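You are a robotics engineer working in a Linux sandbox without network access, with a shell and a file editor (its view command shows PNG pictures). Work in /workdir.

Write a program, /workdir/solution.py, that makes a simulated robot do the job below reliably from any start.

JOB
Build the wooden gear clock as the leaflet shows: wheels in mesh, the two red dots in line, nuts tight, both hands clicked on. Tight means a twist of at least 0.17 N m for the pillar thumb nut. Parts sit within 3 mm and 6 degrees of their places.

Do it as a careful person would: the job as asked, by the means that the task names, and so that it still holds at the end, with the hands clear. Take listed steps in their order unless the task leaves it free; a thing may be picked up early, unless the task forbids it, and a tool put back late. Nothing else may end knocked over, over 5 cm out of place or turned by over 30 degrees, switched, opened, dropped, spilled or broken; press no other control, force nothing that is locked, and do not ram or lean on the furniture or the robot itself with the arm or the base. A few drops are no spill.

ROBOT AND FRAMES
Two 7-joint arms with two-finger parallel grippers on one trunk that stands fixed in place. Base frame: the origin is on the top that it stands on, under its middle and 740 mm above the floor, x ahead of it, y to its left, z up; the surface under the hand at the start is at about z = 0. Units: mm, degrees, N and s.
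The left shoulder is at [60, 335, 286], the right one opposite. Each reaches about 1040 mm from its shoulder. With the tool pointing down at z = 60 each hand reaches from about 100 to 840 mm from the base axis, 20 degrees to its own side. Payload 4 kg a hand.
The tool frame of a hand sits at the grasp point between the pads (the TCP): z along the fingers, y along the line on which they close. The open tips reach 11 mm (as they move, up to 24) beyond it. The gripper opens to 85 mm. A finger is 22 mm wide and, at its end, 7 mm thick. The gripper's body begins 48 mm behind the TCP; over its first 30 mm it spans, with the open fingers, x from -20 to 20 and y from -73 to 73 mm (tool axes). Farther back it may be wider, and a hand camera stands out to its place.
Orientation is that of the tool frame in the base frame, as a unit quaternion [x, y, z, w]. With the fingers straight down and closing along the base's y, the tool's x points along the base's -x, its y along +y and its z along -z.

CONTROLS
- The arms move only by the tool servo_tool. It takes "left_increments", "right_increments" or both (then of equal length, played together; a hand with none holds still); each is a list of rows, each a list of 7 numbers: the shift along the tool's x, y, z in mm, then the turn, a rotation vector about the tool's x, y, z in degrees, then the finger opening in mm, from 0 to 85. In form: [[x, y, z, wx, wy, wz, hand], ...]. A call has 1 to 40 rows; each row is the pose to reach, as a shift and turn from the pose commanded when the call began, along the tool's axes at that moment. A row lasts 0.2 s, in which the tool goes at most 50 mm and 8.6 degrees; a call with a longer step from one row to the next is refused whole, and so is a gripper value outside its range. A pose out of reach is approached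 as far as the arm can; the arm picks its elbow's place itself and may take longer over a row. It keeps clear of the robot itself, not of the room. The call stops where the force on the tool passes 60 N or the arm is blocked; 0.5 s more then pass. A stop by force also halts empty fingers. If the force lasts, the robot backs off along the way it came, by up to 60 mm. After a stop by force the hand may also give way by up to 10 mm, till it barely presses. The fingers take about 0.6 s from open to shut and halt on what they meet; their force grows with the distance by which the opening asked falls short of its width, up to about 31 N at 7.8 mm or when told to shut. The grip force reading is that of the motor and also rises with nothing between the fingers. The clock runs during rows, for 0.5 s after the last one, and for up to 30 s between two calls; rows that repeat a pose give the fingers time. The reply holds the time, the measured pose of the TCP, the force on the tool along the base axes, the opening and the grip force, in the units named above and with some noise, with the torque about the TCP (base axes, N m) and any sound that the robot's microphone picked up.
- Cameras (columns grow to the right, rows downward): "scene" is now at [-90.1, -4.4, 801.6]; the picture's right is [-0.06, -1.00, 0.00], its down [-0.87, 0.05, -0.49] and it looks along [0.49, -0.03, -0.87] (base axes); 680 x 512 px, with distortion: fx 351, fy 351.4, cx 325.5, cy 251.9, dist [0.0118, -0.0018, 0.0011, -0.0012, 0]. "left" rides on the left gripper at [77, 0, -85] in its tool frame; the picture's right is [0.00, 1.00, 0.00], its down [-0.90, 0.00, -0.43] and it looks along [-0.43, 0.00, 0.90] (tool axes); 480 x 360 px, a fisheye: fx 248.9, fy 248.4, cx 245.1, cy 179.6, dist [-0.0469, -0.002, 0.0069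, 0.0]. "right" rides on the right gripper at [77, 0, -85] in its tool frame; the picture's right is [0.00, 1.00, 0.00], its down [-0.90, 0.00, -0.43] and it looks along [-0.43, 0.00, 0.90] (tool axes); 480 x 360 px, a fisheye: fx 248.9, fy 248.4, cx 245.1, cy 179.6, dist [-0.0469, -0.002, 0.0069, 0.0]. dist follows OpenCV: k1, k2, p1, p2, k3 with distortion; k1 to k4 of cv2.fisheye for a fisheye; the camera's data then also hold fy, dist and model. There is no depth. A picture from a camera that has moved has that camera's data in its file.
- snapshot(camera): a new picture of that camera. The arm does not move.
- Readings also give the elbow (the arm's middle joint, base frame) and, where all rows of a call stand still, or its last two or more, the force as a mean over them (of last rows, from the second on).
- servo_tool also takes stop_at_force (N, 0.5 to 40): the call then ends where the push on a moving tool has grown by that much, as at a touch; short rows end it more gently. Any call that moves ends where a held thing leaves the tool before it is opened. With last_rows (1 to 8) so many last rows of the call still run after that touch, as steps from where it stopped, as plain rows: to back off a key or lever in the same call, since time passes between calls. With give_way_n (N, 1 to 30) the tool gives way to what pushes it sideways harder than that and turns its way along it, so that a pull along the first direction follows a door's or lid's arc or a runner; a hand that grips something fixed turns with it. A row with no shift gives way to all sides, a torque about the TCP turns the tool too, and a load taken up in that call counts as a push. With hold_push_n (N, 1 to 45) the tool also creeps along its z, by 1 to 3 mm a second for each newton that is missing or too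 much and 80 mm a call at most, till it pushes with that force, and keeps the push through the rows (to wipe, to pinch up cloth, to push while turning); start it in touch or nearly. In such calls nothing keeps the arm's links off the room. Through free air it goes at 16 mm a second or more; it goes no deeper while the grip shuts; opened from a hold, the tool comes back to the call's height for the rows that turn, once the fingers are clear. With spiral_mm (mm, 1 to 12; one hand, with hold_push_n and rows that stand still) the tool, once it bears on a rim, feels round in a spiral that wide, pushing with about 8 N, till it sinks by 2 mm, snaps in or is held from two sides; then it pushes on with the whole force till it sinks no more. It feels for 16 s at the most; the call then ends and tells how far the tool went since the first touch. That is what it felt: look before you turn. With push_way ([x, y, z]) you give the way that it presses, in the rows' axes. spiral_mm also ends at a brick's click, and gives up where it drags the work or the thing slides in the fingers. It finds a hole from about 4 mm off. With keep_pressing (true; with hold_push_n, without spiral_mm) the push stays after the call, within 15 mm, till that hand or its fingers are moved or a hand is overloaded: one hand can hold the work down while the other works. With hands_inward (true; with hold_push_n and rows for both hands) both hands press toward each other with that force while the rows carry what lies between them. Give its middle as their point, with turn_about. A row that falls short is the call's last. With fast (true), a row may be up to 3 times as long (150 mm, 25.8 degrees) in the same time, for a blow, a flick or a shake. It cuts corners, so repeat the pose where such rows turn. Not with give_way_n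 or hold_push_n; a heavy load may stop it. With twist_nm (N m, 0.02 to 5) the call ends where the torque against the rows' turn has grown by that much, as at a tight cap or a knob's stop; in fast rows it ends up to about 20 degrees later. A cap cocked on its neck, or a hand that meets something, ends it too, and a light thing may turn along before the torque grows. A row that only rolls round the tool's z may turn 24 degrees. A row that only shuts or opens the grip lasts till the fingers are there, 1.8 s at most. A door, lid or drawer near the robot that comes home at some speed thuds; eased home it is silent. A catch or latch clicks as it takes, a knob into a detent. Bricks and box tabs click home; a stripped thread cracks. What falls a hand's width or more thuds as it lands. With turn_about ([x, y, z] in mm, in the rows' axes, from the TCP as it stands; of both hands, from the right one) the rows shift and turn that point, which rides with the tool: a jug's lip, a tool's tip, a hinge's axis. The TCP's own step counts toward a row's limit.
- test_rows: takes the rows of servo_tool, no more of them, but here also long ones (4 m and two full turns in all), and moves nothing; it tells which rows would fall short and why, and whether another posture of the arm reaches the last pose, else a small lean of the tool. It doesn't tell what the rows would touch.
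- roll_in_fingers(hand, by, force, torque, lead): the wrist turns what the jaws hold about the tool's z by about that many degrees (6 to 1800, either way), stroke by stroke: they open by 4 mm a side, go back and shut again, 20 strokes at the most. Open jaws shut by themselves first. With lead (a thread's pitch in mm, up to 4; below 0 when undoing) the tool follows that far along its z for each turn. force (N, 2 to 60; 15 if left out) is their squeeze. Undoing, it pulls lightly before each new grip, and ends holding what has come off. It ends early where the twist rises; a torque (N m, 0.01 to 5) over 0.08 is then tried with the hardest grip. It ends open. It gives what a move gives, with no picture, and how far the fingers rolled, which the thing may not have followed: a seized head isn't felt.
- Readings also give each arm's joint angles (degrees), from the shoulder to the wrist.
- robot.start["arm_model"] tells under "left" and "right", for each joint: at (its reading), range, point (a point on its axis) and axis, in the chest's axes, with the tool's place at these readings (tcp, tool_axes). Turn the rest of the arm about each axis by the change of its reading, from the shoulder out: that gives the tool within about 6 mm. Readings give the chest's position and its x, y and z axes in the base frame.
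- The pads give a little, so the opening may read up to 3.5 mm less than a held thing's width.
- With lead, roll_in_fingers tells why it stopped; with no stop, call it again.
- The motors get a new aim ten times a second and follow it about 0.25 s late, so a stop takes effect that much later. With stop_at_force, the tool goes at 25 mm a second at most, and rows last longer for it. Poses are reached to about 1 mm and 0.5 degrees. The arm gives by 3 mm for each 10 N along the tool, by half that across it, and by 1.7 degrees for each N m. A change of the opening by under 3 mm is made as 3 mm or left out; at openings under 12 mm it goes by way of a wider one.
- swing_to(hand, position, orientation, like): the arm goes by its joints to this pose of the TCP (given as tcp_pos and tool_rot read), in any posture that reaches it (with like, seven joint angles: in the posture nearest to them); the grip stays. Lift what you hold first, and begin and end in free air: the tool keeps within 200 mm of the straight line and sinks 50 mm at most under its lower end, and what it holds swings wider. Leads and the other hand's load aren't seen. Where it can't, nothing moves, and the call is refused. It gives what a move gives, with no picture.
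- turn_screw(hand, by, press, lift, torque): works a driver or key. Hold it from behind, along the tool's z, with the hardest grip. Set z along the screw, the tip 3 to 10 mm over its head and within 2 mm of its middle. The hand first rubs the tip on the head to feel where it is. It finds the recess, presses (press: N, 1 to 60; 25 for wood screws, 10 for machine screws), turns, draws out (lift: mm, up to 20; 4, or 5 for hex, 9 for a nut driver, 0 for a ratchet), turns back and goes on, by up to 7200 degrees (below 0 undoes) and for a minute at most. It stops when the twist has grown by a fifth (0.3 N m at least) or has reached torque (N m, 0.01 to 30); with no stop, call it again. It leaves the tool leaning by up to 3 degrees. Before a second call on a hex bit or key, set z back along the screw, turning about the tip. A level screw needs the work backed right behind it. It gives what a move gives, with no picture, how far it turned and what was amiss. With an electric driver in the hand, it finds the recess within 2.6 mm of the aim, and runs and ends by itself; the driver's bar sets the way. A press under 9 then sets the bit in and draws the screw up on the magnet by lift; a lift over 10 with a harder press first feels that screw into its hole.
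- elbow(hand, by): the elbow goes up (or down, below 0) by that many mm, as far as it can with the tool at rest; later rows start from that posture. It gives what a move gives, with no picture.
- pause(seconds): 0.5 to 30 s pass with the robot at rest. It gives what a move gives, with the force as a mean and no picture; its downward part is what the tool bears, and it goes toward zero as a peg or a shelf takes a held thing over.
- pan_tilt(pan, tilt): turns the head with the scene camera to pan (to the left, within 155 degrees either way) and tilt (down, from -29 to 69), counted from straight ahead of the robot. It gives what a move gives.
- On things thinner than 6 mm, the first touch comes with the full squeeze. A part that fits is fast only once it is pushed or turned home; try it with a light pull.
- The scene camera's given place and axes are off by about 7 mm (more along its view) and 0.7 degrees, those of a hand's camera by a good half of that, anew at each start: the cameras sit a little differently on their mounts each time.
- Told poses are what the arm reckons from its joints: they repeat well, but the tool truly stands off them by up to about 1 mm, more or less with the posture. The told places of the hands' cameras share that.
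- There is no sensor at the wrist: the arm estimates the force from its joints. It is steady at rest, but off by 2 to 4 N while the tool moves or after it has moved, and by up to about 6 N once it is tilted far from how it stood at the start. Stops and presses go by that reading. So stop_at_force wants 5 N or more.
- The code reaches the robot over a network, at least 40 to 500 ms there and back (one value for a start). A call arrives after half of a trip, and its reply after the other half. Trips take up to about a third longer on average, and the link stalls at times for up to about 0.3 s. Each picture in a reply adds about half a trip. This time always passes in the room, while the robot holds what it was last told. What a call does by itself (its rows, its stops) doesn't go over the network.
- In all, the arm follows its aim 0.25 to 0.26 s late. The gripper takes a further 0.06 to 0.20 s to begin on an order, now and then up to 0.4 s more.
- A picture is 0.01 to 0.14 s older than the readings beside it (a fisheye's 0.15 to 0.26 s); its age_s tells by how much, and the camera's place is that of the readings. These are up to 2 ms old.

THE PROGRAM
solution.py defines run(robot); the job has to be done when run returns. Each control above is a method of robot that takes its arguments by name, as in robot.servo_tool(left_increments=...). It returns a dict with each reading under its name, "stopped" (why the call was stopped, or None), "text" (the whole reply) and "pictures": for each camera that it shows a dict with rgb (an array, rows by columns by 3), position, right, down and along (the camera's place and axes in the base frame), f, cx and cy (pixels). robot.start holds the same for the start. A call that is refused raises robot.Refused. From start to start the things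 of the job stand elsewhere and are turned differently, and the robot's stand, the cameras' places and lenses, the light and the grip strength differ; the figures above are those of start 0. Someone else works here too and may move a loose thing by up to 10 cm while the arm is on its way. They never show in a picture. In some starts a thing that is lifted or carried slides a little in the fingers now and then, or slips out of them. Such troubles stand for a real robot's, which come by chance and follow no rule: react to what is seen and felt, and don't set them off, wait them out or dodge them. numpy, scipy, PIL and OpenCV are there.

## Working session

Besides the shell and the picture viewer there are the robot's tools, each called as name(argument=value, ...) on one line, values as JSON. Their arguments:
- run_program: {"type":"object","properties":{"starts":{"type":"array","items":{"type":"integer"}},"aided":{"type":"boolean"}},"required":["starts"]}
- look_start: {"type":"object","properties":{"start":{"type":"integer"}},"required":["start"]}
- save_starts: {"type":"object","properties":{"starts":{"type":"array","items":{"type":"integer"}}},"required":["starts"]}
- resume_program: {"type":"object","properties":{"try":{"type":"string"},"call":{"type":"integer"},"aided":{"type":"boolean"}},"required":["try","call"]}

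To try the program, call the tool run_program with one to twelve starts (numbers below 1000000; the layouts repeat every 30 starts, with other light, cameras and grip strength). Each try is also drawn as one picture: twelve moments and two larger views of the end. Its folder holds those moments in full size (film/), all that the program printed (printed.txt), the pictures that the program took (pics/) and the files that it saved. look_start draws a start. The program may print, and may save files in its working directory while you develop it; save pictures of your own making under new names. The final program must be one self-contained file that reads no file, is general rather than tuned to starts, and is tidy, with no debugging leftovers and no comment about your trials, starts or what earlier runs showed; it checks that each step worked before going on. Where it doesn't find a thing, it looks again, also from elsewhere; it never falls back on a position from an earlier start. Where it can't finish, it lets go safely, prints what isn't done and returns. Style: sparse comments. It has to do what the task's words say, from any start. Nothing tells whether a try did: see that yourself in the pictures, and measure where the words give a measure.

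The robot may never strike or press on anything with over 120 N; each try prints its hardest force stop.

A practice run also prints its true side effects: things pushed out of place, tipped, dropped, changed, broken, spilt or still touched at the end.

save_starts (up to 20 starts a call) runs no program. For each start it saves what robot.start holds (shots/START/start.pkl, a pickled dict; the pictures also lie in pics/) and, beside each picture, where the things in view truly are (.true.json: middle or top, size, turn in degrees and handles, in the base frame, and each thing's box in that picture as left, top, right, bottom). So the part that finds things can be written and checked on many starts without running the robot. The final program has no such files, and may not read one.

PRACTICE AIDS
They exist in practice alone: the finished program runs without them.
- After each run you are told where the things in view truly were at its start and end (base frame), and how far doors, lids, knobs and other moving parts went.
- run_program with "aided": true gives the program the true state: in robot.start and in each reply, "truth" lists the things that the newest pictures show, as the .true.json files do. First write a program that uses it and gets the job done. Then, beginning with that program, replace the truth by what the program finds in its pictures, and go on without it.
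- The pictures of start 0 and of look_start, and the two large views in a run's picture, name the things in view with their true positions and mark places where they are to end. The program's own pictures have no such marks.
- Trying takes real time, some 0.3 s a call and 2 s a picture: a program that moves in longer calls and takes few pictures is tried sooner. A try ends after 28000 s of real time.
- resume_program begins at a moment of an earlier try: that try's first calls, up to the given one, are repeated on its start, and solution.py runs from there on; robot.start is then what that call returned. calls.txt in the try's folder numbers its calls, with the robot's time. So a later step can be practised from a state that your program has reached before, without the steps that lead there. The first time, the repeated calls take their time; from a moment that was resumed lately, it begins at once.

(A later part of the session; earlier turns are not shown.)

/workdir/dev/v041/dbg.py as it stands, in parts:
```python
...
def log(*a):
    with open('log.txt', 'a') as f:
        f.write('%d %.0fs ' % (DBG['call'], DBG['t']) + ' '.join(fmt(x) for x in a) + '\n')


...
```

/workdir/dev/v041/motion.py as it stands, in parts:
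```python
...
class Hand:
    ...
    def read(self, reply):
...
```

```bash
cd /workdir/dev; cat vision.py
```

```text
# ---------------------------------------------------------------- seeing

SURE, PLAIN = .4, .52
GRID = 1.5
TCP_IN_VIEW = np.array([0., 33.2, 109.2])
GROUND = np.stack(np.meshgrid(np.arange(40, 640, GRID), np.arange(-640, 640, GRID), 0), -1)[:, :, 0].astype(np.float32)


def gripper_boxes(gap):
    """The fingers and what lies behind them, as (low, high) corners in the tool frame."""
    tip, half = tip_reach(gap), gap / 2
    finger = [([-11, half, tip - 38], [11, half + 7.2, tip]),
              ([-8, half + 2, tip - 38], [8, half + 11, tip - 7]),
              ([-14, half + 2, tip - 58], [14, half + 16, tip - 35]),
              ([-14, half + 2, tip - 58], [14, half + 31, tip - 42]),
              ([-20, 0, -110], [20, max(52, half + 31), min(-48, tip - 55)])]
    boxes = np.array(finger, float)
    return np.vstack([boxes, np.sort(boxes * [1, -1, 1], axis=1), [[[-38, -43, -160], [38, 43, -72]]]])


def sample(image, uv):
    shape = uv.shape[:-1]
    uv = uv.astype(np.float32).reshape(-1, shape[-1], 2)
    values = cv2.remap(image, uv, None, cv2.INTER_LINEAR, borderMode=cv2.BORDER_REPLICATE)
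    return values.reshape(*shape, *image.shape[2:])


def grain(rgb, blur):
    """Per pixel, how clearly an edge runs there, as the cosine and sine of twice its normal's angle."""
    tone = np.log(cv2.GaussianBlur(rgb, (0, 0), blur) + 25)
    tone += 1.5 * (tone - tone.mean(2, keepdims=True))
    dv, du = np.gradient(tone, axis=(0, 1))
    uu, vv, uv = (du * du).sum(2), (dv * dv).sum(2), (du * dv).sum(2)
    scale = .7 * (uu + vv) + .6 * cv2.GaussianBlur(uu + vv, (0, 0), 1.5 * blur + 1) + (.045 / (blur + .7)) ** 2
    return np.dstack([(uu - vv) / scale, 2 * uv / scale]).astype(np.float32)


class Picture:
    """A picture from a hand's fisheye camera."""

    def __init__(self, data, hand):
        self.rgb = np.asarray(data['rgb'], np.float32)
        self.focal = np.array([data['f'], data['fy']], float)
        self.centre = np.array([data['cx'], data['cy']], float)
        self.bend = [*data['dist'][::-1], 1]
        axes = Rotation.from_matrix(np.array([data['right'], data['down'], data['along']]).T).as_matrix()
        self.told = hand.pos - axes @ TCP_IN_VIEW, axes
        self.hand = hand
        self.tool = hand.pos, hand.axes, hand.gap
        self.fields = {}
        tag_picture(self)  #DBG

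    @cached_property
    def grey(self):
        """The log colour of a mid grey, with the cast taken from the grey finger pads."""
        gap = self.tool[2]
        pads = self.pads().point([[11, side * (gap / 2 + 4.4), tip_reach(gap) - back]
                                  for side in (1, -1) for back in range(12, 33, 4)])
        cast = np.median(np.log(sample(self.rgb, self.project(pads)) + 10), axis=0)
        return cast - cast.mean() + np.median(np.log(self.rgb[20:200:4, 60:420:4] + 10).mean(2))

    def camera(self, mount=None):
        """The camera's place and axes, corrected by how it really sits on the hand."""
        mount = self.hand.mount if mount is None else mount
        place, axes = self.told
        return place + axes @ mount[:3], axes @ turn(mount[3:])

    @property
    def eye(self):
        return self.camera()[0]

    def project(self, points, mount=None):
        place, axes = self.camera(mount)
        local = (points - place) @ axes
        flat = local[..., :2]
        radius = np.sqrt((flat ** 2).sum(-1)) + 1e-9
        angle = np.arctan2(radius, local[..., 2])
        return flat * (angle * np.polyval(self.bend, angle ** 2) / radius)[..., None] * self.focal + self.centre

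    def shows(self, points, others=()):
        (pos, axes, gap), eye = self.tool, self.eye
        local = ((points - pos) @ axes)[:, None, None]
        boxes = gripper_boxes(gap) + [[-1, -.3, -1], [1, .3, 1]]
        ends = (boxes - local) / ((eye - pos) @ axes - local + 1e-9)
        seen = self.covers(self.project(points))
        seen &= ~(np.maximum(ends.min(2).max(2), 0) < np.minimum(ends.max(2).min(2), 1)).any(1)
        for other in others:
            seen &= ~other.hides(points, eye)
        return seen

    @cached_property
    def matt(self):
        """The picture with its brightness evened out, so that highlights on brass make no edges."""
        rgb = self.rgb + 15
        return rgb * (110 / rgb.mean(2, keepdims=True)) ** .75 - 15

    def colours(self, shape):
        return self.matt if shape.tint == YELLOW else self.rgb

    def grain(self, shape, blur):
        blur = min((.8, 1.4, 2.4, 4.), key=lambda b: abs(math.log(b / blur)))
        key = blur, shape.tint == YELLOW
        if key not in self.fields:
            self.fields[key] = grain(self.colours(shape), blur)
        return self.fields[key]

    def plan(self, z):
        """The work area at height z as seen from straight above, and where the picture covers it."""
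        uv = self.project(GROUND + np.float32(z * UP))
        return sample(self.rgb, uv), self.covers(uv)

    def covers(self, uv):
        inside = ((uv > 5) & (uv < np.array(self.rgb.shape[1::-1]) - 6)).all(-1)
        return inside & (np.linalg.norm(uv - self.centre, axis=-1) < 240)

    def trace(self, part, others=()):
        """The part's visible edge points, with their normals and lengths in the picture."""
        points, along = part.outline(self.eye)
        seen = self.shows(points, [part, *others]) | (part.shape is PADS)
        points, along = points[seen], along[seen]
        step = self.project(points + along / 2) - self.project(points - along / 2)
        return points, unit(step)[:, ::-1] * [1, -1], np.linalg.norm(step, axis=1)

    def pads(self):
        return Part(PADS, *self.tool[:2])

    def pixels_per_mm(self, point):
        return self.focal[0] / np.linalg.norm(point - self.eye)

    def nearest_edges(self, shape, points, normals, reach):
        """Where the picture has an edge beside each point, and how much to trust it."""
        offsets = np.arange(-reach - 2, reach + 2.01, .5)
        line = self.project(points)[:, None] + offsets[:, None] * normals[:, None]
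        beside = normals[:, None, ::-1] * [.8, -.8]
        profile = sum(sample(self.colours(shape), line + side * beside) for side in (-1, 0, 1)) / 3
        slope = 2 * np.linalg.norm(gaussian_filter1d(profile, 1.3, axis=1, order=1), axis=2)[:, 3:-3]
        offsets, before, here, after = offsets[4:-4], slope[:, :-2], slope[:, 1:-1], slope[:, 2:]
        merit = np.where((here >= before) & (here > after), np.sqrt(here) * np.exp(-(offsets / reach) ** 2), 0)
        best = np.arange(len(points)), merit.argmax(1)
        offset = offsets[best[1]] + .25 * (before - after)[best] / np.minimum((before + after - 2 * here)[best], -1e-6)
        trust = np.where(merit[best] > 0, here[best] ** 2 / (here[best] ** 2 + 25), 0)
        return self.project(points) + np.clip(offset, -reach, reach)[:, None] * normals, trust


def match(part, pictures, shifts=np.zeros((1, 3)), blur=.5, others=()):
    """How well the part's edges fit the pictures at each of the shifts; near 0 for no likeness."""
    total, length = np.zeros(len(shifts)), 0.
    for picture in pictures:
        points, normals, lengths = picture.trace(part, others)
        if len(points) < 8:
            continue
        field = picture.grain(part.shape, blur * picture.pixels_per_mm(part.middle))
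        doubled = np.c_[normals[:, 0] ** 2 - normals[:, 1] ** 2, 2 * normals[:, 0] * normals[:, 1]]
        total += (sample(field, picture.project(points + shifts[:, None])) * doubled).sum(2) @ lengths
        length += lengths.sum()
    return total / (length + 25)


def marks_match(part, pictures):
    """How well the marks alone fit, as a round rim may belong to another thing."""
    bare = replace(part.shape, rims=[], drums=[replace(drum, smooth=False) for drum in part.shape.drums])
    return match(replace(part, shape=bare), pictures)[0]


def lattice(reach, step, ways=np.eye(3)[:2]):
    ticks = np.arange(-(reach // step), reach // step + 1) * step
    return np.stack(np.meshgrid(*[ticks] * len(ways)), -1).reshape(-1, len(ways)) @ ways


def slide(part, pictures, reach, step, others=(), ways=np.eye(3)[:2]):
    """The part shifted to where it fits best."""
    shifts = lattice(reach, step, ways)
    scores = match(part, pictures, shifts, step * .6, others)
    return replace(part.moved(shifts[scores.argmax()]), score=scores.max())


def refine(part, pictures, slack, others=(), frame=np.eye(3), reaches=(3, 2, 1.5), mount_slack=0.):
    """Fits the part to the edges. `slack` is how far it may be off: three shifts and three turns in `frame`.

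    With `mount_slack`, the camera's seat on the hand is fitted as well.
    """
    hand = pictures[0].hand
    slack = np.r_[slack, np.zeros(6) + mount_slack]
    free, state = np.flatnonzero(slack), np.zeros(12)
    mount = hand.mount

    def placed(x):
        return part.moved(frame @ x[:3], frame @ x[3:6])

    def misses(x):
        now = placed(x)
        return np.concatenate([((picture.project((pads or now).point(local), mount + x[6:]) - found) * normals).sum(1)
                               for picture, pads, local, normals, found, _ in pairs])

    for reach in reaches:
        pairs = []
        for picture in pictures:
            for pads in [None, picture.pads()] if slack[6:].any() else [None]:
                now = pads or placed(state)
                points, normals, lengths = picture.trace(now, others)
                if len(points) >= 8:
                    found, trust = picture.nearest_edges(now.shape, points, normals, 1.5 if pads else reach)
                    pairs.append((picture, pads, (points - now.pos) @ now.axes, normals, found, trust * lengths.clip(0, 3)))
        if not pairs:
            return replace(part, score=0.)
        trust, miss = np.concatenate([pair[-1] for pair in pairs]), misses(state)
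        slopes = np.array([misses(state + .01 * np.eye(12)[i]) - miss for i in free]).T * 100
        step = np.zeros(len(free))
        for spread in reach * np.array([.6, .4, .3, .25, .25]):
            weighted = slopes.T * trust / (1 + ((miss + slopes @ step) / spread) ** 2)
            step = -np.linalg.solve(weighted @ slopes + np.diag(slack[free] ** -2.),
                                    weighted @ miss + state[free] / slack[free] ** 2)
        state[free] += step
        hand.mount = mount + state[6:]
    part = placed(state)
    return replace(part, score=match(part, pictures, others=others)[0])


MOUNT_SLACK = (4, 4, 4, .6, .6, .6)


def seat_camera(picture):
    """Finds how the camera sits on the hand from where it sees the open fingers."""
    hand, axes = picture.hand, picture.told[1]
    pads = picture.pads()
    for reach, step in ((16, 2), (2, .5)):
        pads = slide(pads, [picture], reach, step, ways=axes.T)
    hand.mount = hand.mount - np.r_[(pads.pos - picture.pads().pos) @ axes, 0, 0, 0]
    return refine(picture.pads(), [picture], np.zeros(6), reaches=(2.5, 2, 1.5, 1.5), mount_slack=MOUNT_SLACK).score


def peaks(field, least, count):
    top = (field >= cv2.dilate(field, np.ones((9, 9)))) & (field > least)
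    return GROUND[top][np.argsort(-field[top])[:count]].astype(float)


def round_faces(shape, pictures, floor):
    """Places where the first of the shape's rims, and those level with it, may be."""
    z = shape.rims[0][1]
    reach = round(shape.rims[0][0] / GRID) + 3
    u, v = np.meshgrid(*[np.arange(-reach, reach + 1) * GRID] * 2)
    band = sum(np.exp(-((np.hypot(u, v) - r) / 1.2) ** 2) for r, level in shape.rims if level == z)
    twice = 2 * np.arctan2(v, u)
    total = weight = 0
    for picture in pictures:
        rgb, covered = picture.plan(floor + z)
        field = grain(rgb, .7) * covered[..., None]
        total = total + sum(cv2.filter2D(field[..., i], -1, band * wave(twice) / band.sum())
                            for i, wave in enumerate((np.cos, np.sin)))
        weight = weight + covered
    return [upright(shape, at_height(p, floor)) for p in peaks(np.float32(total / np.sqrt(weight + .5)), .2, 6)]


def tinted_spots(shape, picture):
    rgb, covered = picture.plan(20)
    tone = cv2.GaussianBlur(np.log(rgb + 25) @ np.float32(shape.tint), (0, 0), 1.5)
    standout = cv2.morphologyEx(tone, cv2.MORPH_TOPHAT, np.ones((21, 21)))
    return peaks(cv2.GaussianBlur(standout, (0, 0), 3) * covered, .12, 10) + 20 * UP


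def material_share(part, picture, others=(), shifts=np.zeros((1, 3))):
    """How much of the part's visible surface has the colour that it should, at each of the shifts."""
    shares = []
    for material, radius, z in part.shape.skin:
        points = part.point(heading(np.arange(0., 360, 15)) * radius + UP * z)
        points = points[picture.shows(points, [part, *others])]
        if len(points) > 3:
            red, green, blue = (np.log(sample(picture.rgb, picture.project(points + shifts[:, None])) + 10) - picture.grey).T
            traits = np.array([red - green, green - blue, (red + green + blue) / 3]).T
            low, high = np.array(material).T
            shares.append(np.exp(-(((traits - traits.clip(low, high)) / [.05, .06, .2]) ** 2).sum(2)).mean(1))
    return (2 * np.mean(shares, axis=0) + np.min(shares, axis=0)) / 3 if shares else np.zeros(len(shifts))


def rated(part, pictures, others=(), blur=.5):
    share = max(material_share(part, picture, others)[0] for picture in pictures) if part.shape.skin else 1.
    score = match(part, pictures, blur=blur, others=others)[0] * (.35 + .65 * min(1., share / .7))
    return replace(part, score=min(score, marks_match(part, pictures) + .1) if part.shape in POINTERS else score)


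def nearest_views(pictures, point, count=3):
    showing = [picture for picture in pictures if picture.shows(point[None])[0]] or pictures
    return sorted(showing, key=lambda picture: np.linalg.norm(picture.eye - point))[:count]


def facing(part, pictures):
    """The pictures, first those that see the part's top most squarely."""
    return sorted(pictures, key=lambda picture: unit(part.middle - picture.eye) @ part.axes[:, 2])


def best_first(parts):
    return sorted(parts, key=lambda part: -part.score)


def spun(part, pictures, others=(), reach=180.):
    """The part spun about its axis to where its marks fit, and its dot looks red."""
    def merit(turned):
        reds = [0.]
        for picture in pictures if part.shape.dot else ():
            dot = turned.point([part.shape.dot])
            if picture.shows(dot, [turned, *others])[0]:
                reds.append((np.log(sample(picture.rgb, picture.project(dot))[0] + 10) - picture.grey) @ RED)
        return match(turned, pictures[:2], blur=.8, others=others)[0] + .25 * max(reds)

    reach = min(reach, part.shape.period // 4 * 2 + 2)
    return max((part.moved(0, part.axes[:, 2] * angle) for angle in np.arange(-reach, reach, 2.)), key=merit)


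def settle(part, pictures, others=(), slack=(3, 3, 4, 2, 2, 2), reach=4):
    """The part fitted to the pictures from a guess that is a few millimetres off and turned anyhow."""
    slack = np.array(slack, float)
    fitted = refine(slide(core(part), pictures, reach, 1, others), pictures, slack, others)
    if part.shape.marks:
        fitted = refine(spun(replace(fitted, shape=part.shape), pictures, others), pictures, slack, others)
    return rated(fitted, pictures, others)


def settle_leaning(part, pictures, others=()):
    return rated(refine(part, pictures, (3, 3, 4, 12, 12, 5), others, reaches=(4, 3, 2, 1.5)), pictures, others)


def level_or_leaning(guess, pictures, others=()):
    """The part standing near the guess: level, unless a lean fits clearly better."""
    level = upright(guess.shape, guess.middle - UP * guess.shape.height / 2, guess.spin)
    level = replace(slide(core(level), pictures, 10.5, 1.5, others, np.eye(3)), shape=guess.shape)
    level = settle(level, pictures, others, (3, 3, 4, 0, 0, 2), reach=2)
    tilted = settle_leaning(level, pictures, others)
    return tilted if tilted.tilt > 3 and tilted.score > level.score + .04 else level


def distinct(parts):
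    """The best of each group of parts that claim the same place, best first."""
    kept = []
    for part in best_first(parts):
        if all(apart(part.middle, other.middle) > 14 for other in kept):
            kept.append(part)
    return kept


def standing(shape, pictures, others=()):
    plain = replace(shape, marks=())
    guesses = [guess for floor in shape.floors for guess in round_faces(plain, pictures, floor)]
    guesses = distinct(settle(guess, nearest_views(pictures, guess.middle), others) for guess in guesses)
    return [settle(replace(guess, shape=shape), nearest_views(pictures, guess.middle), others)
            for guess in guesses[:5] if guess.score > .15]


def lying(shape, pictures, spot, eye, others=()):
    """The best fit of the shape on its side, somewhere on the ray from `eye` through `spot`."""
    radius, guesses = (shape.radius + shape.drums[-1].radius) / 2, []
    plain = replace(shape, marks=())
    for floor in shape.floors:
        middle = eye + (spot - eye) * (eye[2] - floor - radius) / (eye[2] - spot[2])
        views = nearest_views(pictures, middle)
        for angle in range(0, 180 if shape.lying_tilt == 90 else 360, 20):
            axes = turn([0, 0, angle]) @ turn([0, shape.lying_tilt, 0])
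            guesses.append((slide(Part(plain, middle - axes[:, 2] * shape.height / 2, axes), views, 9, 1.5, others), views))
    fits = []
    for rank, (guess, views) in enumerate(sorted(guesses, key=lambda guess: -guess[0].score)[:6]):
        for dip in (0, 24, -24) if rank < 3 else (0,):
            fit = guess.moved(0, unit(np.cross(UP, guess.axes[:, 2])) * dip)
            fit = slide(fit, views, 6, 1.5, others, np.eye(3)) if dip else fit
            fits.append(rated(refine(fit, views, (4, 4, 6, 25, 25, 25), others, reaches=(5, 4, 3, 2, 1.5)), views, others))
    return replace(max(fits, key=lambda fit: fit.score), shape=shape)


def leaning(shape, pictures, spot, reach, others=()):
    """The best fit of a flat part that is propped up on something within `reach` of the spot."""
    plain, shifts, step = replace(shape, marks=()), lattice(reach, 2.5), 6 if shape is RING else 15
    every = math.ceil(len(plain.edges) / 70)
    sparse = replace(plain, rims=[], marks=[plain.edges[::every] * [1, 1, 1, every, every, every]])
    lifts = [lift for lift in np.arange(-4, 5) * 700 / shape.radius if abs(lift) < reach and 0 < spot[2] + lift < 100]
    twists = [heading(way) * tilt for tilt in range(0, 5 * step, step)
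              for way in np.linspace(0, 360, 1 + 4 * tilt // step, endpoint=False)]
    sightings = []
    for picture, lift, twist in product(pictures, lifts or [0], twists):
        guess = upright(sparse, spot + UP * (lift - shape.height / 2)).moved(0, twist)
        if unit(picture.eye - spot) @ guess.axes[:, 2] > .5:
            scores = match(guess, [picture], shifts, 1.5) * (.3 + material_share(guess, picture, shifts=shifts))
            for _ in range(2):
                shift = shifts[scores.argmax()]
                sightings.append((replace(guess.moved(shift), shape=plain, score=scores.max()), picture.eye))
                scores[np.linalg.norm(shifts - shift, axis=1) < 8] = -1
    guesses = [rated(slide(guess, pictures, 40, 2, ways=unit(guess.middle - eye)[None]), pictures, blur=1.2)
               for guess, eye in sorted(sightings, key=lambda sighting: -sighting[0].score)[:200]]
    kept = []
    for guess in best_first(guesses):
        if all(np.linalg.norm(guess.middle - p.middle) > 6 or guess.axes[:, 2] @ p.axes[:, 2] < .95 for p in kept):
            kept.append(guess)
    fits = best_first(settle_leaning(guess, pictures) for guess in kept[:20])
    for count in (8, 2):
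        fits = best_first(settle_leaning(spun(replace(fit, shape=shape), facing(fit, pictures)), pictures, others)
                          for fit in fits[:count])
    return fits[0] if fits else upright(shape, spot)


def fallen(shape, pictures, others=()):
    """Fits of the shape on its side, wherever its colour stands out and no known part explains that."""
    found, tried, explained = [], [], [other.point(other.shape.dot) for other in others if other.shape.dot]
    explained += [other.point([*d.centre, (d.low + d.high) / 2]) for other in others for d in other.shape.drums if d.radius > 4]
    for picture in pictures if shape.tint else ():
        for spot in tinted_spots(shape, picture):
            known = any(np.linalg.norm(np.cross(unit(spot - picture.eye), p - picture.eye)) < 14 for p in explained)
            if not known and sum(apart(spot, p) < 14 for p in tried) < 2:
                found.append(lying(shape, pictures, spot, picture.eye, others))
                tried.append(spot)
                explained += [found[-1].middle] if found[-1].score > SURE else []
    return distinct(found)
```

```bash
cd /workdir/runs; for r in 154 160 168 175; do echo == $r; awk '/== step 11/{f=1} f' 041_start$r/log.txt | grep -E "== step|grip |inspected|TROUBLE|drag|ways|propped|DROP|seated|pressed|closed|oops" | cut -c1-170 | sed 's/\[0\.[0-9. ]*\] ERR/ERR/' | head -32; done
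```

```text
== 154
1336 1985s == step 11 short hand real 4425
1344 1993s inspected right short hand [304.1 -296.3 21.1] 0.00 0.19 0.58 ERR[0.10 0.70 1.10] T0 S0.2
1345 1993s grip right 21.4 [303.9 -296.3 46.3] -179.8 8.00 0.00 31 to seat
1354 2006s closed 30.9 [0.26 -0.19 -0.36] [-1.10 -0.30 -0.70] J [0 30 -8 135 8 23 -15]
1360 2009s    DROP short hand 8 [237.7 -95.8 124.9]
1360 2013s    oops it slipped out of the fingers
1362 2015s TROUBLE short hand it slipped out of the fingers
1366 2017s seated? [-0.23 0.16 4.42] 0.00 12.3 0.10 ERR[26.4 55.6 23.6] T38 S17.3
1370 2023s seated? [0.05 -0.23 0.57] 0.00 30.5 0.10 ERR[21.3 57.0 19.7] T38 S35.5
1374 2030s seated? [-0.13 -0.04 0.57] 0.00 -9.63 0.10 ERR[31.1 50.9 19.7] T38 S-4.7
1401 2064s    propped [243.1 -95.3 45.8] 37.3 0.46 ERR[0.00 0.20 -0.80] T38 S-10.8
1430 2123s inspected right short hand [243.8 -94.0 42.9] 36.5 35.1 0.51 ERR[-0.40 0.60 -1.40] T38 S-7.9
1430 2123s    oops the right hand cannot get at it
1432 2135s TROUBLE short hand the right hand cannot get at it
1436 2138s seated? [-0.14 -0.04 0.32] 0.00 5.15 0.11 ERR[28.0 53.8 19.4] T38 S10.1
1440 2142s seated? [-0.10 -0.10 0.76] 0.00 13.0 0.15 ERR[26.2 55.1 19.9] T38 S17.9
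1444 2148s seated? [-0.10 0.12 -0.29] 0.00 -1.80 0.10 ERR[29.5 52.8 18.8] T38 S3.2
1467 2193s inspected left short hand [243.7 -93.9 43.5] 38.3 32.5 0.50 [0.23 -0.06 0.10 0.25 0.50] ERR[-0.40 -0.00 -0.50] T38 S-10.5
1467 2193s    oops the left hand cannot get at it
1469 2205s TROUBLE short hand the left hand cannot get at it
1473 2207s seated? [-0.02 -0.24 1.63] 0.00 16.5 0.10 ERR[24.8 55.3 20.7] T38 S21.4
1477 2212s seated? [-0.01 -0.13 1.13] 0.00 34.6 0.19 ERR[19.7 57.0 20.2] T38 S39.5
1481 2219s seated? [-0.22 -0.10 0.74] 0.00 13.7 0.15 ERR[25.5 55.1 19.8] T38 S18.5
1503 2255s inspected right short hand [244.1 -93.8 43.7] 38.8 32.7 0.48 ERR[-0.10 0.10 -0.20] T38 S-10.3
1503 2255s    oops the right hand cannot get at it
1505 2266s TROUBLE short hand the right hand cannot get at it
1509 2269s seated? [0.01 0.02 0.49] 0.00 -0.88 0.09 ERR[29.2 52.9 19.6] T38 S4.1
1513 2274s seated? [-0.14 -0.06 0.57] 0.00 13.0 0.15 ERR[26.3 55.2 19.7] T38 S17.9
1517 2280s seated? [-0.09 0.14 -0.19] 0.00 -17.1 0.10 ERR[32.3 49.3 18.9] T38 S-12.1
1539 2331s inspected left short hand [243.7 -93.9 43.1] 37.3 32.0 0.50 [0.25 -0.07 0.24 0.10 0.50] ERR[-0.20 -0.00 -1.10] T38 S-11.0
1539 2331s    oops the left hand cannot get at it
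1541 2344s TROUBLE short hand the left hand cannot get at it
== 160
1234 2298s == step 11 short hand real 4614
1242 2308s inspected right short hand [371.9 -248.1 21.5] 0.00 -0.18 0.58 ERR[0.90 0.90 1.50] T0 S-0.2
1243 2308s grip right 1.29 [371.9 -248.1 45.4] -180.2 0.00 0.00 31 to seat
1252 2322s closed 30.9 [-0.22 -0.12 -0.15] [-0.50 -0.80 2.30] J [17 30 3 129 -4 20 -11]
1261 2331s    DROP short hand 1 [295.6 -30.1 123.7]
1261 2335s    oops it slipped out of the fingers
1263 2337s TROUBLE short hand it slipped out of the fingers
1267 2340s seated? [-0.20 -0.02 1.76] 0.00 13.6 0.14 ERR[46.7 31.3 18.7] T41 S17.9
1271 2346s seated? [0.07 -0.14 1.93] 0.00 30.7 0.18 ERR[42.9 34.6 18.9] T41 S35.0
1275 2354s seated? [-0.38 -0.28 1.72] 0.00 24.5 0.13 ERR[43.8 33.2 18.7] T41 S28.7
1303 2397s    propped [287.4 -35.7 46.5] 41.2 0.48 ERR[-0.40 -0.40 -0.50] T41 S4.5
1337 2461s inspected right short hand [289.3 -35.0 44.3] 40.6 30.0 0.46 ERR[-0.30 -0.10 -0.50] T41 S5.0
1337 2461s    oops the right hand cannot get at it
1339 2473s TROUBLE short hand the right hand cannot get at it
1343 2476s seated? [-0.39 -0.15 0.74] 0.00 13.5 0.13 ERR[46.4 31.0 17.7] T41 S17.8
1347 2482s seated? [0.07 -0.12 -0.69] 0.00 18.1 0.18 ERR[45.9 32.2 16.3] T41 S22.4
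1351 2490s seated? [0.36 -0.13 1.10] 0.00 -17.8 0.08 ERR[51.2 22.7 18.1] T41 S-13.5
1374 2550s inspected left short hand [288.1 -34.3 43.5] 41.0 28.2 0.47 ERR[-1.40 0.30 -1.20] T41 S3.2
1374 2550s    oops the left hand cannot get at it
1376 2563s TROUBLE short hand the left hand cannot get at it
1380 2566s seated? [-0.07 0.06 3.74] 0.00 26.8 0.15 ERR[42.5 34.5 19.8] T41 S30.8
1384 2572s seated? [0.18 -0.05 1.78] 0.00 31.3 0.17 ERR[41.4 35.2 17.9] T41 S35.3
1388 2580s seated? [-0.07 0.06 0.94] 0.00 0.74 0.16 ERR[47.9 28.7 17.0] T41 S4.8
1411 2626s inspected right short hand [289.2 -34.8 44.3] 39.8 30.5 0.50 ERR[-0.20 0.30 -0.60] T41 S5.5
1411 2626s    oops the right hand cannot get at it
1413 2639s TROUBLE short hand the right hand cannot get at it
1417 2642s seated? [0.02 0.04 2.35] 0.00 11.8 0.12 ERR[46.8 30.8 19.3] T41 S16.1
1421 2648s seated? [-0.02 -0.05 1.04] 0.00 16.5 0.18 ERR[46.1 31.8 18.0] T41 S20.7
1425 2656s seated? [0.74 -0.14 0.79] 0.00 -17.3 0.07 ERR[51.3 22.9 17.8] T41 S-13.0
1448 2716s inspected left short hand [288.0 -34.3 43.8] 41.2 28.0 0.47 ERR[-1.50 0.30 -0.90] T41 S3.0
1448 2716s    oops the left hand cannot get at it
1450 2728s TROUBLE short hand the left hand cannot get at it
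== 168
974 1680s == step 11 short hand real 3902
982 1689s inspected right short hand [308.1 -300.3 21.3] 0.00 1.56 0.58 ERR[0.10 1.10 1.30] T0 S-0.4
983 1689s grip right 10.5 [308.1 -300.3 45.2] -178.4 0.00 0.00 31 to seat
988 1698s closed 30.7 [-0.75 0.00 0.60] [-0.40 -0.50 -1.20] J [12 26 7 142 -15 12 11]
994 1701s    DROP short hand 3 [287.2 -264.8 124.5]
994 1704s    oops it slipped out of the fingers
996 1706s TROUBLE short hand it slipped out of the fingers
1000 1709s seated? [-0.02 0.03 0.64] 0.00 -40.3 0.12 ERR[-35.3 180.4 60.7] T0 S-21.6
1004 1714s seated? [0.20 -0.15 0.71] 0.00 -37.3 0.12 ERR[-34.7 181.3 60.8] T0 S-18.6
1008 1721s seated? [0.13 0.18 0.30] 0.00 29.8 0.13 ERR[-43.7 197.7 60.4] T0 S48.2
1025 1741s inspected right short hand [286.6 -261.2 14.0] 0.00 12.3 0.56 ERR[0.20 -0.60 2.00] T0 S-0.7
1026 1741s grip right 21.5 [286.3 -261.3 39.2] -167.7 8.00 0.00 31 to seat
1035 1754s closed 30.7 [-0.14 0.57 -0.04] [-1.20 -0.90 0.10] J [27 30 14 138 -18 22 16]
1055 1776s seated? [0.00 0.05 -0.29] 0.00 0.89 0.55 ERR[0.30 0.10 -0.20] T0 S0.5
1063 1787s pressed 14 [0.75 0.38 0.68] [-0.70 -2.20 1.70] True []
1065 1791s pressed 24 [0.55 -0.02 -0.32] [-1.10 -0.70 1.70] True [heard: snap]
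1068 1795s == step 12 long hand real 4069
1076 1802s inspected right long hand [309.6 -352.0 22.0] 0.00 1.20 0.57 ERR[-0.40 0.70 2.00] T0 S-0.8
1077 1802s grip right 10.1 [309.6 -352.0 46.4] -178.8 0.00 0.00 22.5 to seat
1082 1811s closed 21.1 [-0.51 0.39 -0.26] [0.00 -0.80 -0.70] J [5 26 14 142 -29 13 37]
1088 1818s    oops it slipped out of the fingers
1090 1820s TROUBLE long hand it slipped out of the fingers
1094 1823s seated? [-0.07 -0.00 -1.89] 0.00 -15.7 0.20 ERR[5.10 -68.5 28.2] T179 S-138.2
1098 1828s seated? [-0.02 0.15 -2.08] 0.00 -34.6 0.11 ERR[-4.70 -65.0 28.0] T179 S-157.1
1102 1834s seated? [-0.15 0.07 -2.25] 0.00 -18.5 0.20 ERR[3.70 -68.2 27.8] T179 S-140.9
1133 1900s inspected left long hand [265.7 -16.5 50.3] 4.35 -140.6 0.53 ERR[0.00 0.50 -2.00] T179 S-179.6
1133 1900s    oops the left hand cannot get at it
1135 1912s TROUBLE long hand the left hand cannot get at it
1139 1914s seated? [-0.45 0.15 -2.25] 0.00 37.5 0.05 ERR[32.4 -58.6 27.9] T179 S-84.9
1143 1918s seated? [-0.40 -0.04 -3.51] 0.00 10.7 0.02 ERR[19.2 -66.7 26.6] T179 S-111.7
1147 1926s seated? [-0.28 0.06 -8.79] 0.00 -18.9 0.20 ERR[3.00 -67.3 21.3] T179 S-141.4
1157 1940s inspected right long hand [265.3 -16.5 50.8] 0.00 -140.9 0.50 ERR[-0.30 0.70 0.80] T179 S-179.9
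== 175
722 1520s == step 11 short hand real 3579
730 1529s inspected right short hand [320.4 -349.7 18.4] 0.00 0.29 0.55 ERR[-1.60 -0.60 -1.60] T0 S0.3
731 1529s grip right 128.1 [320.4 -349.7 42.3] -179.7 0.00 0.00 31 to rest T0
736 1538s closed 30.8 [-0.38 0.26 0.63] [-1.20 -0.20 0.10] J [-1 27 4 140 -9 13 14]
742 1541s    DROP short hand 24 [311.5 -50.3 124.5]
742 1548s    oops it slipped out of the fingers
744 1550s TROUBLE short hand it slipped out of the fingers
748 1554s seated? [-0.27 -0.48 3.13] 0.00 -28.7 0.07 ERR[-136.9 -115.1 75.2] T180 S-48.0
752 1559s seated? [0.02 0.12 3.68] 0.00 -6.04 0.11 ERR[-132.9 -120.0 75.7] T180 S-25.3
756 1566s seated? [-0.04 -0.06 2.48] 0.00 -39.9 0.09 ERR[-137.2 -111.4 74.5] T180 S-59.0
775 1594s inspected left short hand [335.0 2.02 1.62] 0.00 70.3 0.73 ERR[0.70 -1.00 1.60] T180 S179.3
776 1594s grip left 0.77 [335.0 2.02 25.5] 70.3 0.00 0.00 31 to seat
785 1607s closed 30.8 [0.49 0.20 -0.05] [0.30 1.10 -0.10] J [51 40 2 110 -2 30 61]
806 1639s seated? [-0.40 0.12 0.52] 0.00 -21.3 0.35 ERR[0.90 1.20 5.40] T170 S177.8
810 1644s seated? [-0.87 -0.02 -1.63] 0.00 -25.9 0.46 ERR[-0.20 2.80 3.20] T170 S173.0
814 1652s seated? [-0.53 0.08 -2.61] 0.00 -12.2 0.48 ERR[2.40 -0.80 2.30] T170 S-173.2
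814 1652s TROUBLE short hand it has not gone home
818 1655s seated? [-0.51 0.07 -2.77] 0.00 -12.3 0.49 ERR[2.40 -0.80 2.10] T170 S-173.4
822 1661s seated? [-0.39 0.28 0.77] 0.00 -14.6 0.36 ERR[2.20 -0.50 5.60] T170 S-175.2
826 1668s seated? [-0.37 0.08 -2.84] 0.00 -17.5 0.54 ERR[1.70 0.50 2.00] T170 S-178.5
848 1710s inspected right short hand [218.8 -89.3 70.0] 11.9 -146.1 0.56 ERR[1.30 0.20 -0.50] T170 S-179.1
849 1710s grip right 25.3 [213.4 -91.1 95.0] -146.8 0.00 3.22 31 to seat
858 1734s closed 30.8 [0.11 0.06 -0.12] [-0.10 -0.20 -1.00] J [56 20 -6 132 10 30 -36]
878 1756s seated? [-0.15 -0.05 -0.52] 0.00 -2.05 0.63 ERR[0.90 0.80 0.50] T179 S179.9
886 1767s pressed 14 [0.97 0.99 -0.58] [-2.00 -0.10 1.90] True []
888 1772s pressed 24 [0.57 1.09 -0.38] [-0.30 0.60 1.90] True []
890 1777s pressed 38 [0.57 0.89 -0.58] [0.90 -0.40 3.70] True []
893 1780s TROUBLE short hand it has not clicked on
897 1783s seated? [-0.53 -0.10 0.81] 0.00 -22.9 0.43 ERR[0.70 1.60 4.90] T171 S174.9
901 1789s seated? [-0.82 -0.63 -1.47] 0.00 -29.5 0.50 ERR[-0.50 2.80 2.60] T171 S168.4
905 1796s seated? [-0.38 -0.57 -0.38] 0.00 -11.6 0.47 ERR[2.60 -1.70 3.70] T171 S-173.8
928 1836s inspected right short hand [218.5 -88.5 69.5] 15.2 -147.2 0.54 ERR[1.30 0.70 -1.60] T171 S178.8
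```

```bash
cd /workdir/runs; python3 - <<'E'
import glob,re
for d in sorted(glob.glob('0[234]*_start*')):
    try: L=open(d+'/log.txt').read().splitlines()
    except: continue
    for i,l in enumerate(L):
        if 'TROUBLE' in l and ('slipped' in l or 'slid' in l):
            harness=any('DROP' in x for x in L[max(0,i-4):i])
            name=re.search(r'TROUBLE (\w+ \w+)',l)[1]
            if 'hand' not in name and 'wheel' not in name and 'ring' not in name.split()[1]: continue
            nxt=next((x for x in L[i:] if 'inspected' in x and re.search(r'ERR\[\s*-?[0-3]\.\d+ -?[0-3]\.\d+ ',x)), '')
            t=re.search(r'T(\d+)',nxt); p=re.search(r'\[(.*?)\]',nxt)
            done=any('DONE '+name in x for x in L[i:])
            print(d,l.split()[0],name,'H' if harness else 'REAL','slid' if 'slid ' in l else '',p and p[1],t and t[0],'done' if done else 'FAIL')
E
```

```text
022_start80 294 hour wheel REAL  378.9 238.2 17.2 T9 done
022_start80 336 hour wheel REAL slid 410.7 73.7 30.1 T0 done
030_start31 433 chapter ring REAL  398.3 -278.7 20.1 T0 done
030_start34 226 minute wheel REAL  229.9 249.3 20.3 T0 done
030_start53 197 minute wheel REAL slid 311.5 -2.86 31.6 T0 done
030_start53 273 hour wheel REAL slid 312.1 -2.15 31.7 T0 done
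030_start53 1094 short hand REAL  219.6 -21.9 62.7 T50 FAIL
030_start63 747 short hand REAL  369.0 -247.9 18.4 T0 done
031_start45 278 minute wheel H  213.8 121.9 35.6 T6 done
031_start45 1084 short hand H  277.7 -80.7 13.6 T0 done
031_start45 1169 long hand H  312.8 -163.3 18.4 T37 done
031_start64 275 minute wheel H  None None FAIL
031_start68 187 minute wheel H  281.8 -4.92 50.7 T25 done
031_start68 305 hour wheel H  268.6 60.0 29.6 T20 done
031_start70 240 hour wheel H  349.6 1.69 60.8 T37 done
031_start70 491 chapter ring H  383.8 -232.7 18.5 T5 done
031_start73 446 chapter ring H  356.7 -222.6 19.5 T0 done
031_start73 1188 short hand H  287.0 38.4 75.3 T13 done
031_start73 1311 long hand H  326.1 -246.5 23.1 T5 done
031_start78 268 hour wheel H  327.2 -40.9 30.9 T0 done
031_start78 961 short hand H  259.0 -69.7 71.5 T0 done
031_start80 247 minute wheel H  290.4 37.1 74.5 T36 FAIL
031_start83 243 hour wheel H  205.3 -262.9 11.8 T0 done
031_start83 1178 short hand H  277.6 -223.7 12.7 T0 done
031_start83 1261 long hand H  258.7 -179.6 14.9 T2 done
031_start91 214 minute wheel H  294.9 316.1 19.4 T0 done
031_start91 293 hour wheel REAL  414.8 298.6 19.1 T0 done
031_start91 512 chapter ring H  360.6 -122.0 29.2 T10 done
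031_start91 1076 short hand H  None None FAIL
040_start132 183 minute wheel REAL  None None done
040_start136 747 long hand REAL  None None done
041_start151 395 chapter ring H  403.9 -275.3 20.3 T0 done
041_start151 834 short hand H  328.0 -172.3 14.1 T0 done
041_start153 227 hour wheel H  399.1 239.0 18.9 T9 done
041_start153 320 hour wheel REAL  372.1 164.8 15.2 T4 done
041_start154 1362 short hand H  243.8 -94.0 42.9 T38 FAIL
041_start158 317 minute wheel H  359.3 74.2 11.4 T180 FAIL
041_start160 491 chapter ring H  349.8 -123.9 32.6 T12 done
041_start160 1263 short hand H  289.3 -35.0 44.3 T41 FAIL
041_start167 853 short hand H  362.4 -192.0 21.9 T0 done
041_start167 896 long hand H  302.2 -78.0 12.6 T2 done
041_start168 243 hour wheel H  264.1 -63.1 48.7 T6 done
041_start168 443 chapter ring H  341.5 -325.5 19.8 T0 done
041_start168 996 short hand H  286.6 -261.2 14.0 T0 done
041_start168 1090 long hand REAL  265.7 -16.5 50.3 T179 FAIL
041_start168 1223 long hand H  277.6 -73.2 48.9 T180 FAIL
041_start170 411 hour wheel H  386.1 176.1 23.3 T10 done
041_start173 293 minute wheel H  361.9 283.7 19.6 T0 done
041_start175 744 short hand H  335.0 2.02 1.62 T180 FAIL
041_start176 199 minute wheel H  326.2 140.5 22.8 T14 done
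041_start176 478 chapter ring H  338.6 -175.7 28.5 T2 done
```

```bash
cd /workdir/dev; cat shown.py t33.py; python3 shown.py 041_start154 1400 1470 4 inspect; cp /workdir/v/a.png /workdir/v/b.png; python3 shown.py 041_start175 720 800 4
```

```text
# usage: shown.py RUN from to [ncols] [tags]
import sys,glob,pickle,cv2,numpy as np
from tl import grid
d=sorted(glob.glob(f'/workdir/runs/{sys.argv[1]}*'))[0]; a,b=int(sys.argv[2]),int(sys.argv[3]); n=int(sys.argv[4]) if len(sys.argv)>4 else 5
tags=sys.argv[5].split(',') if len(sys.argv)>5 else None
ims=[cv2.imdecode(np.frombuffer(x,np.uint8),1) for c,t,x in pickle.load(open(d+'/shown.pkl','rb')) if a<=c<=b and (not tags or t in tags)]
cv2.imwrite('/workdir/v/a.png',grid(ims,n)); print(len(ims))
from t26 import *
def case(run,call):
    r=Run(run); c=[c for c in r.cases if c['tag']=='inspect' and c['call']==call][0]; n=int(run.split('start')[1])%30
    job=fake_job(n); job.plate=replace(c['others'][0],shape=PLATE); job.built=c['built']; job.loose=list(c['others'][1:])
    return job,c['part'],r.pic(call)
if __name__=='__main__':
    job,part,p=case('031_start55',124)
    print(part.middle,part.axes[:,2],job.plate.pos,job.plate.spin)
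    print('turnings',[(t.pos.round(),round(bearing(t.axes[:,2]))) for t in job.turnings(CANNON)])
    for h in job.hands:
        for cost,pose in grips_on(part):
            pose.yaw=h.turned_for(pose.pos,pose.yaw)
            if round(pose.pitch)%15==0:
                held=in_grip(part,pose.pos,pose.axes)
                print(h.side,round(pose.yaw),round(pose.pitch),'reach',h.reaches(pose.pos,pose.yaw,pose.pitch,pose.roll),'room %.1f'%job.room(pose,job.others(part)),[any(job.placings(h,held,t)) for t in job.rests(CANNON)])
4
16
```

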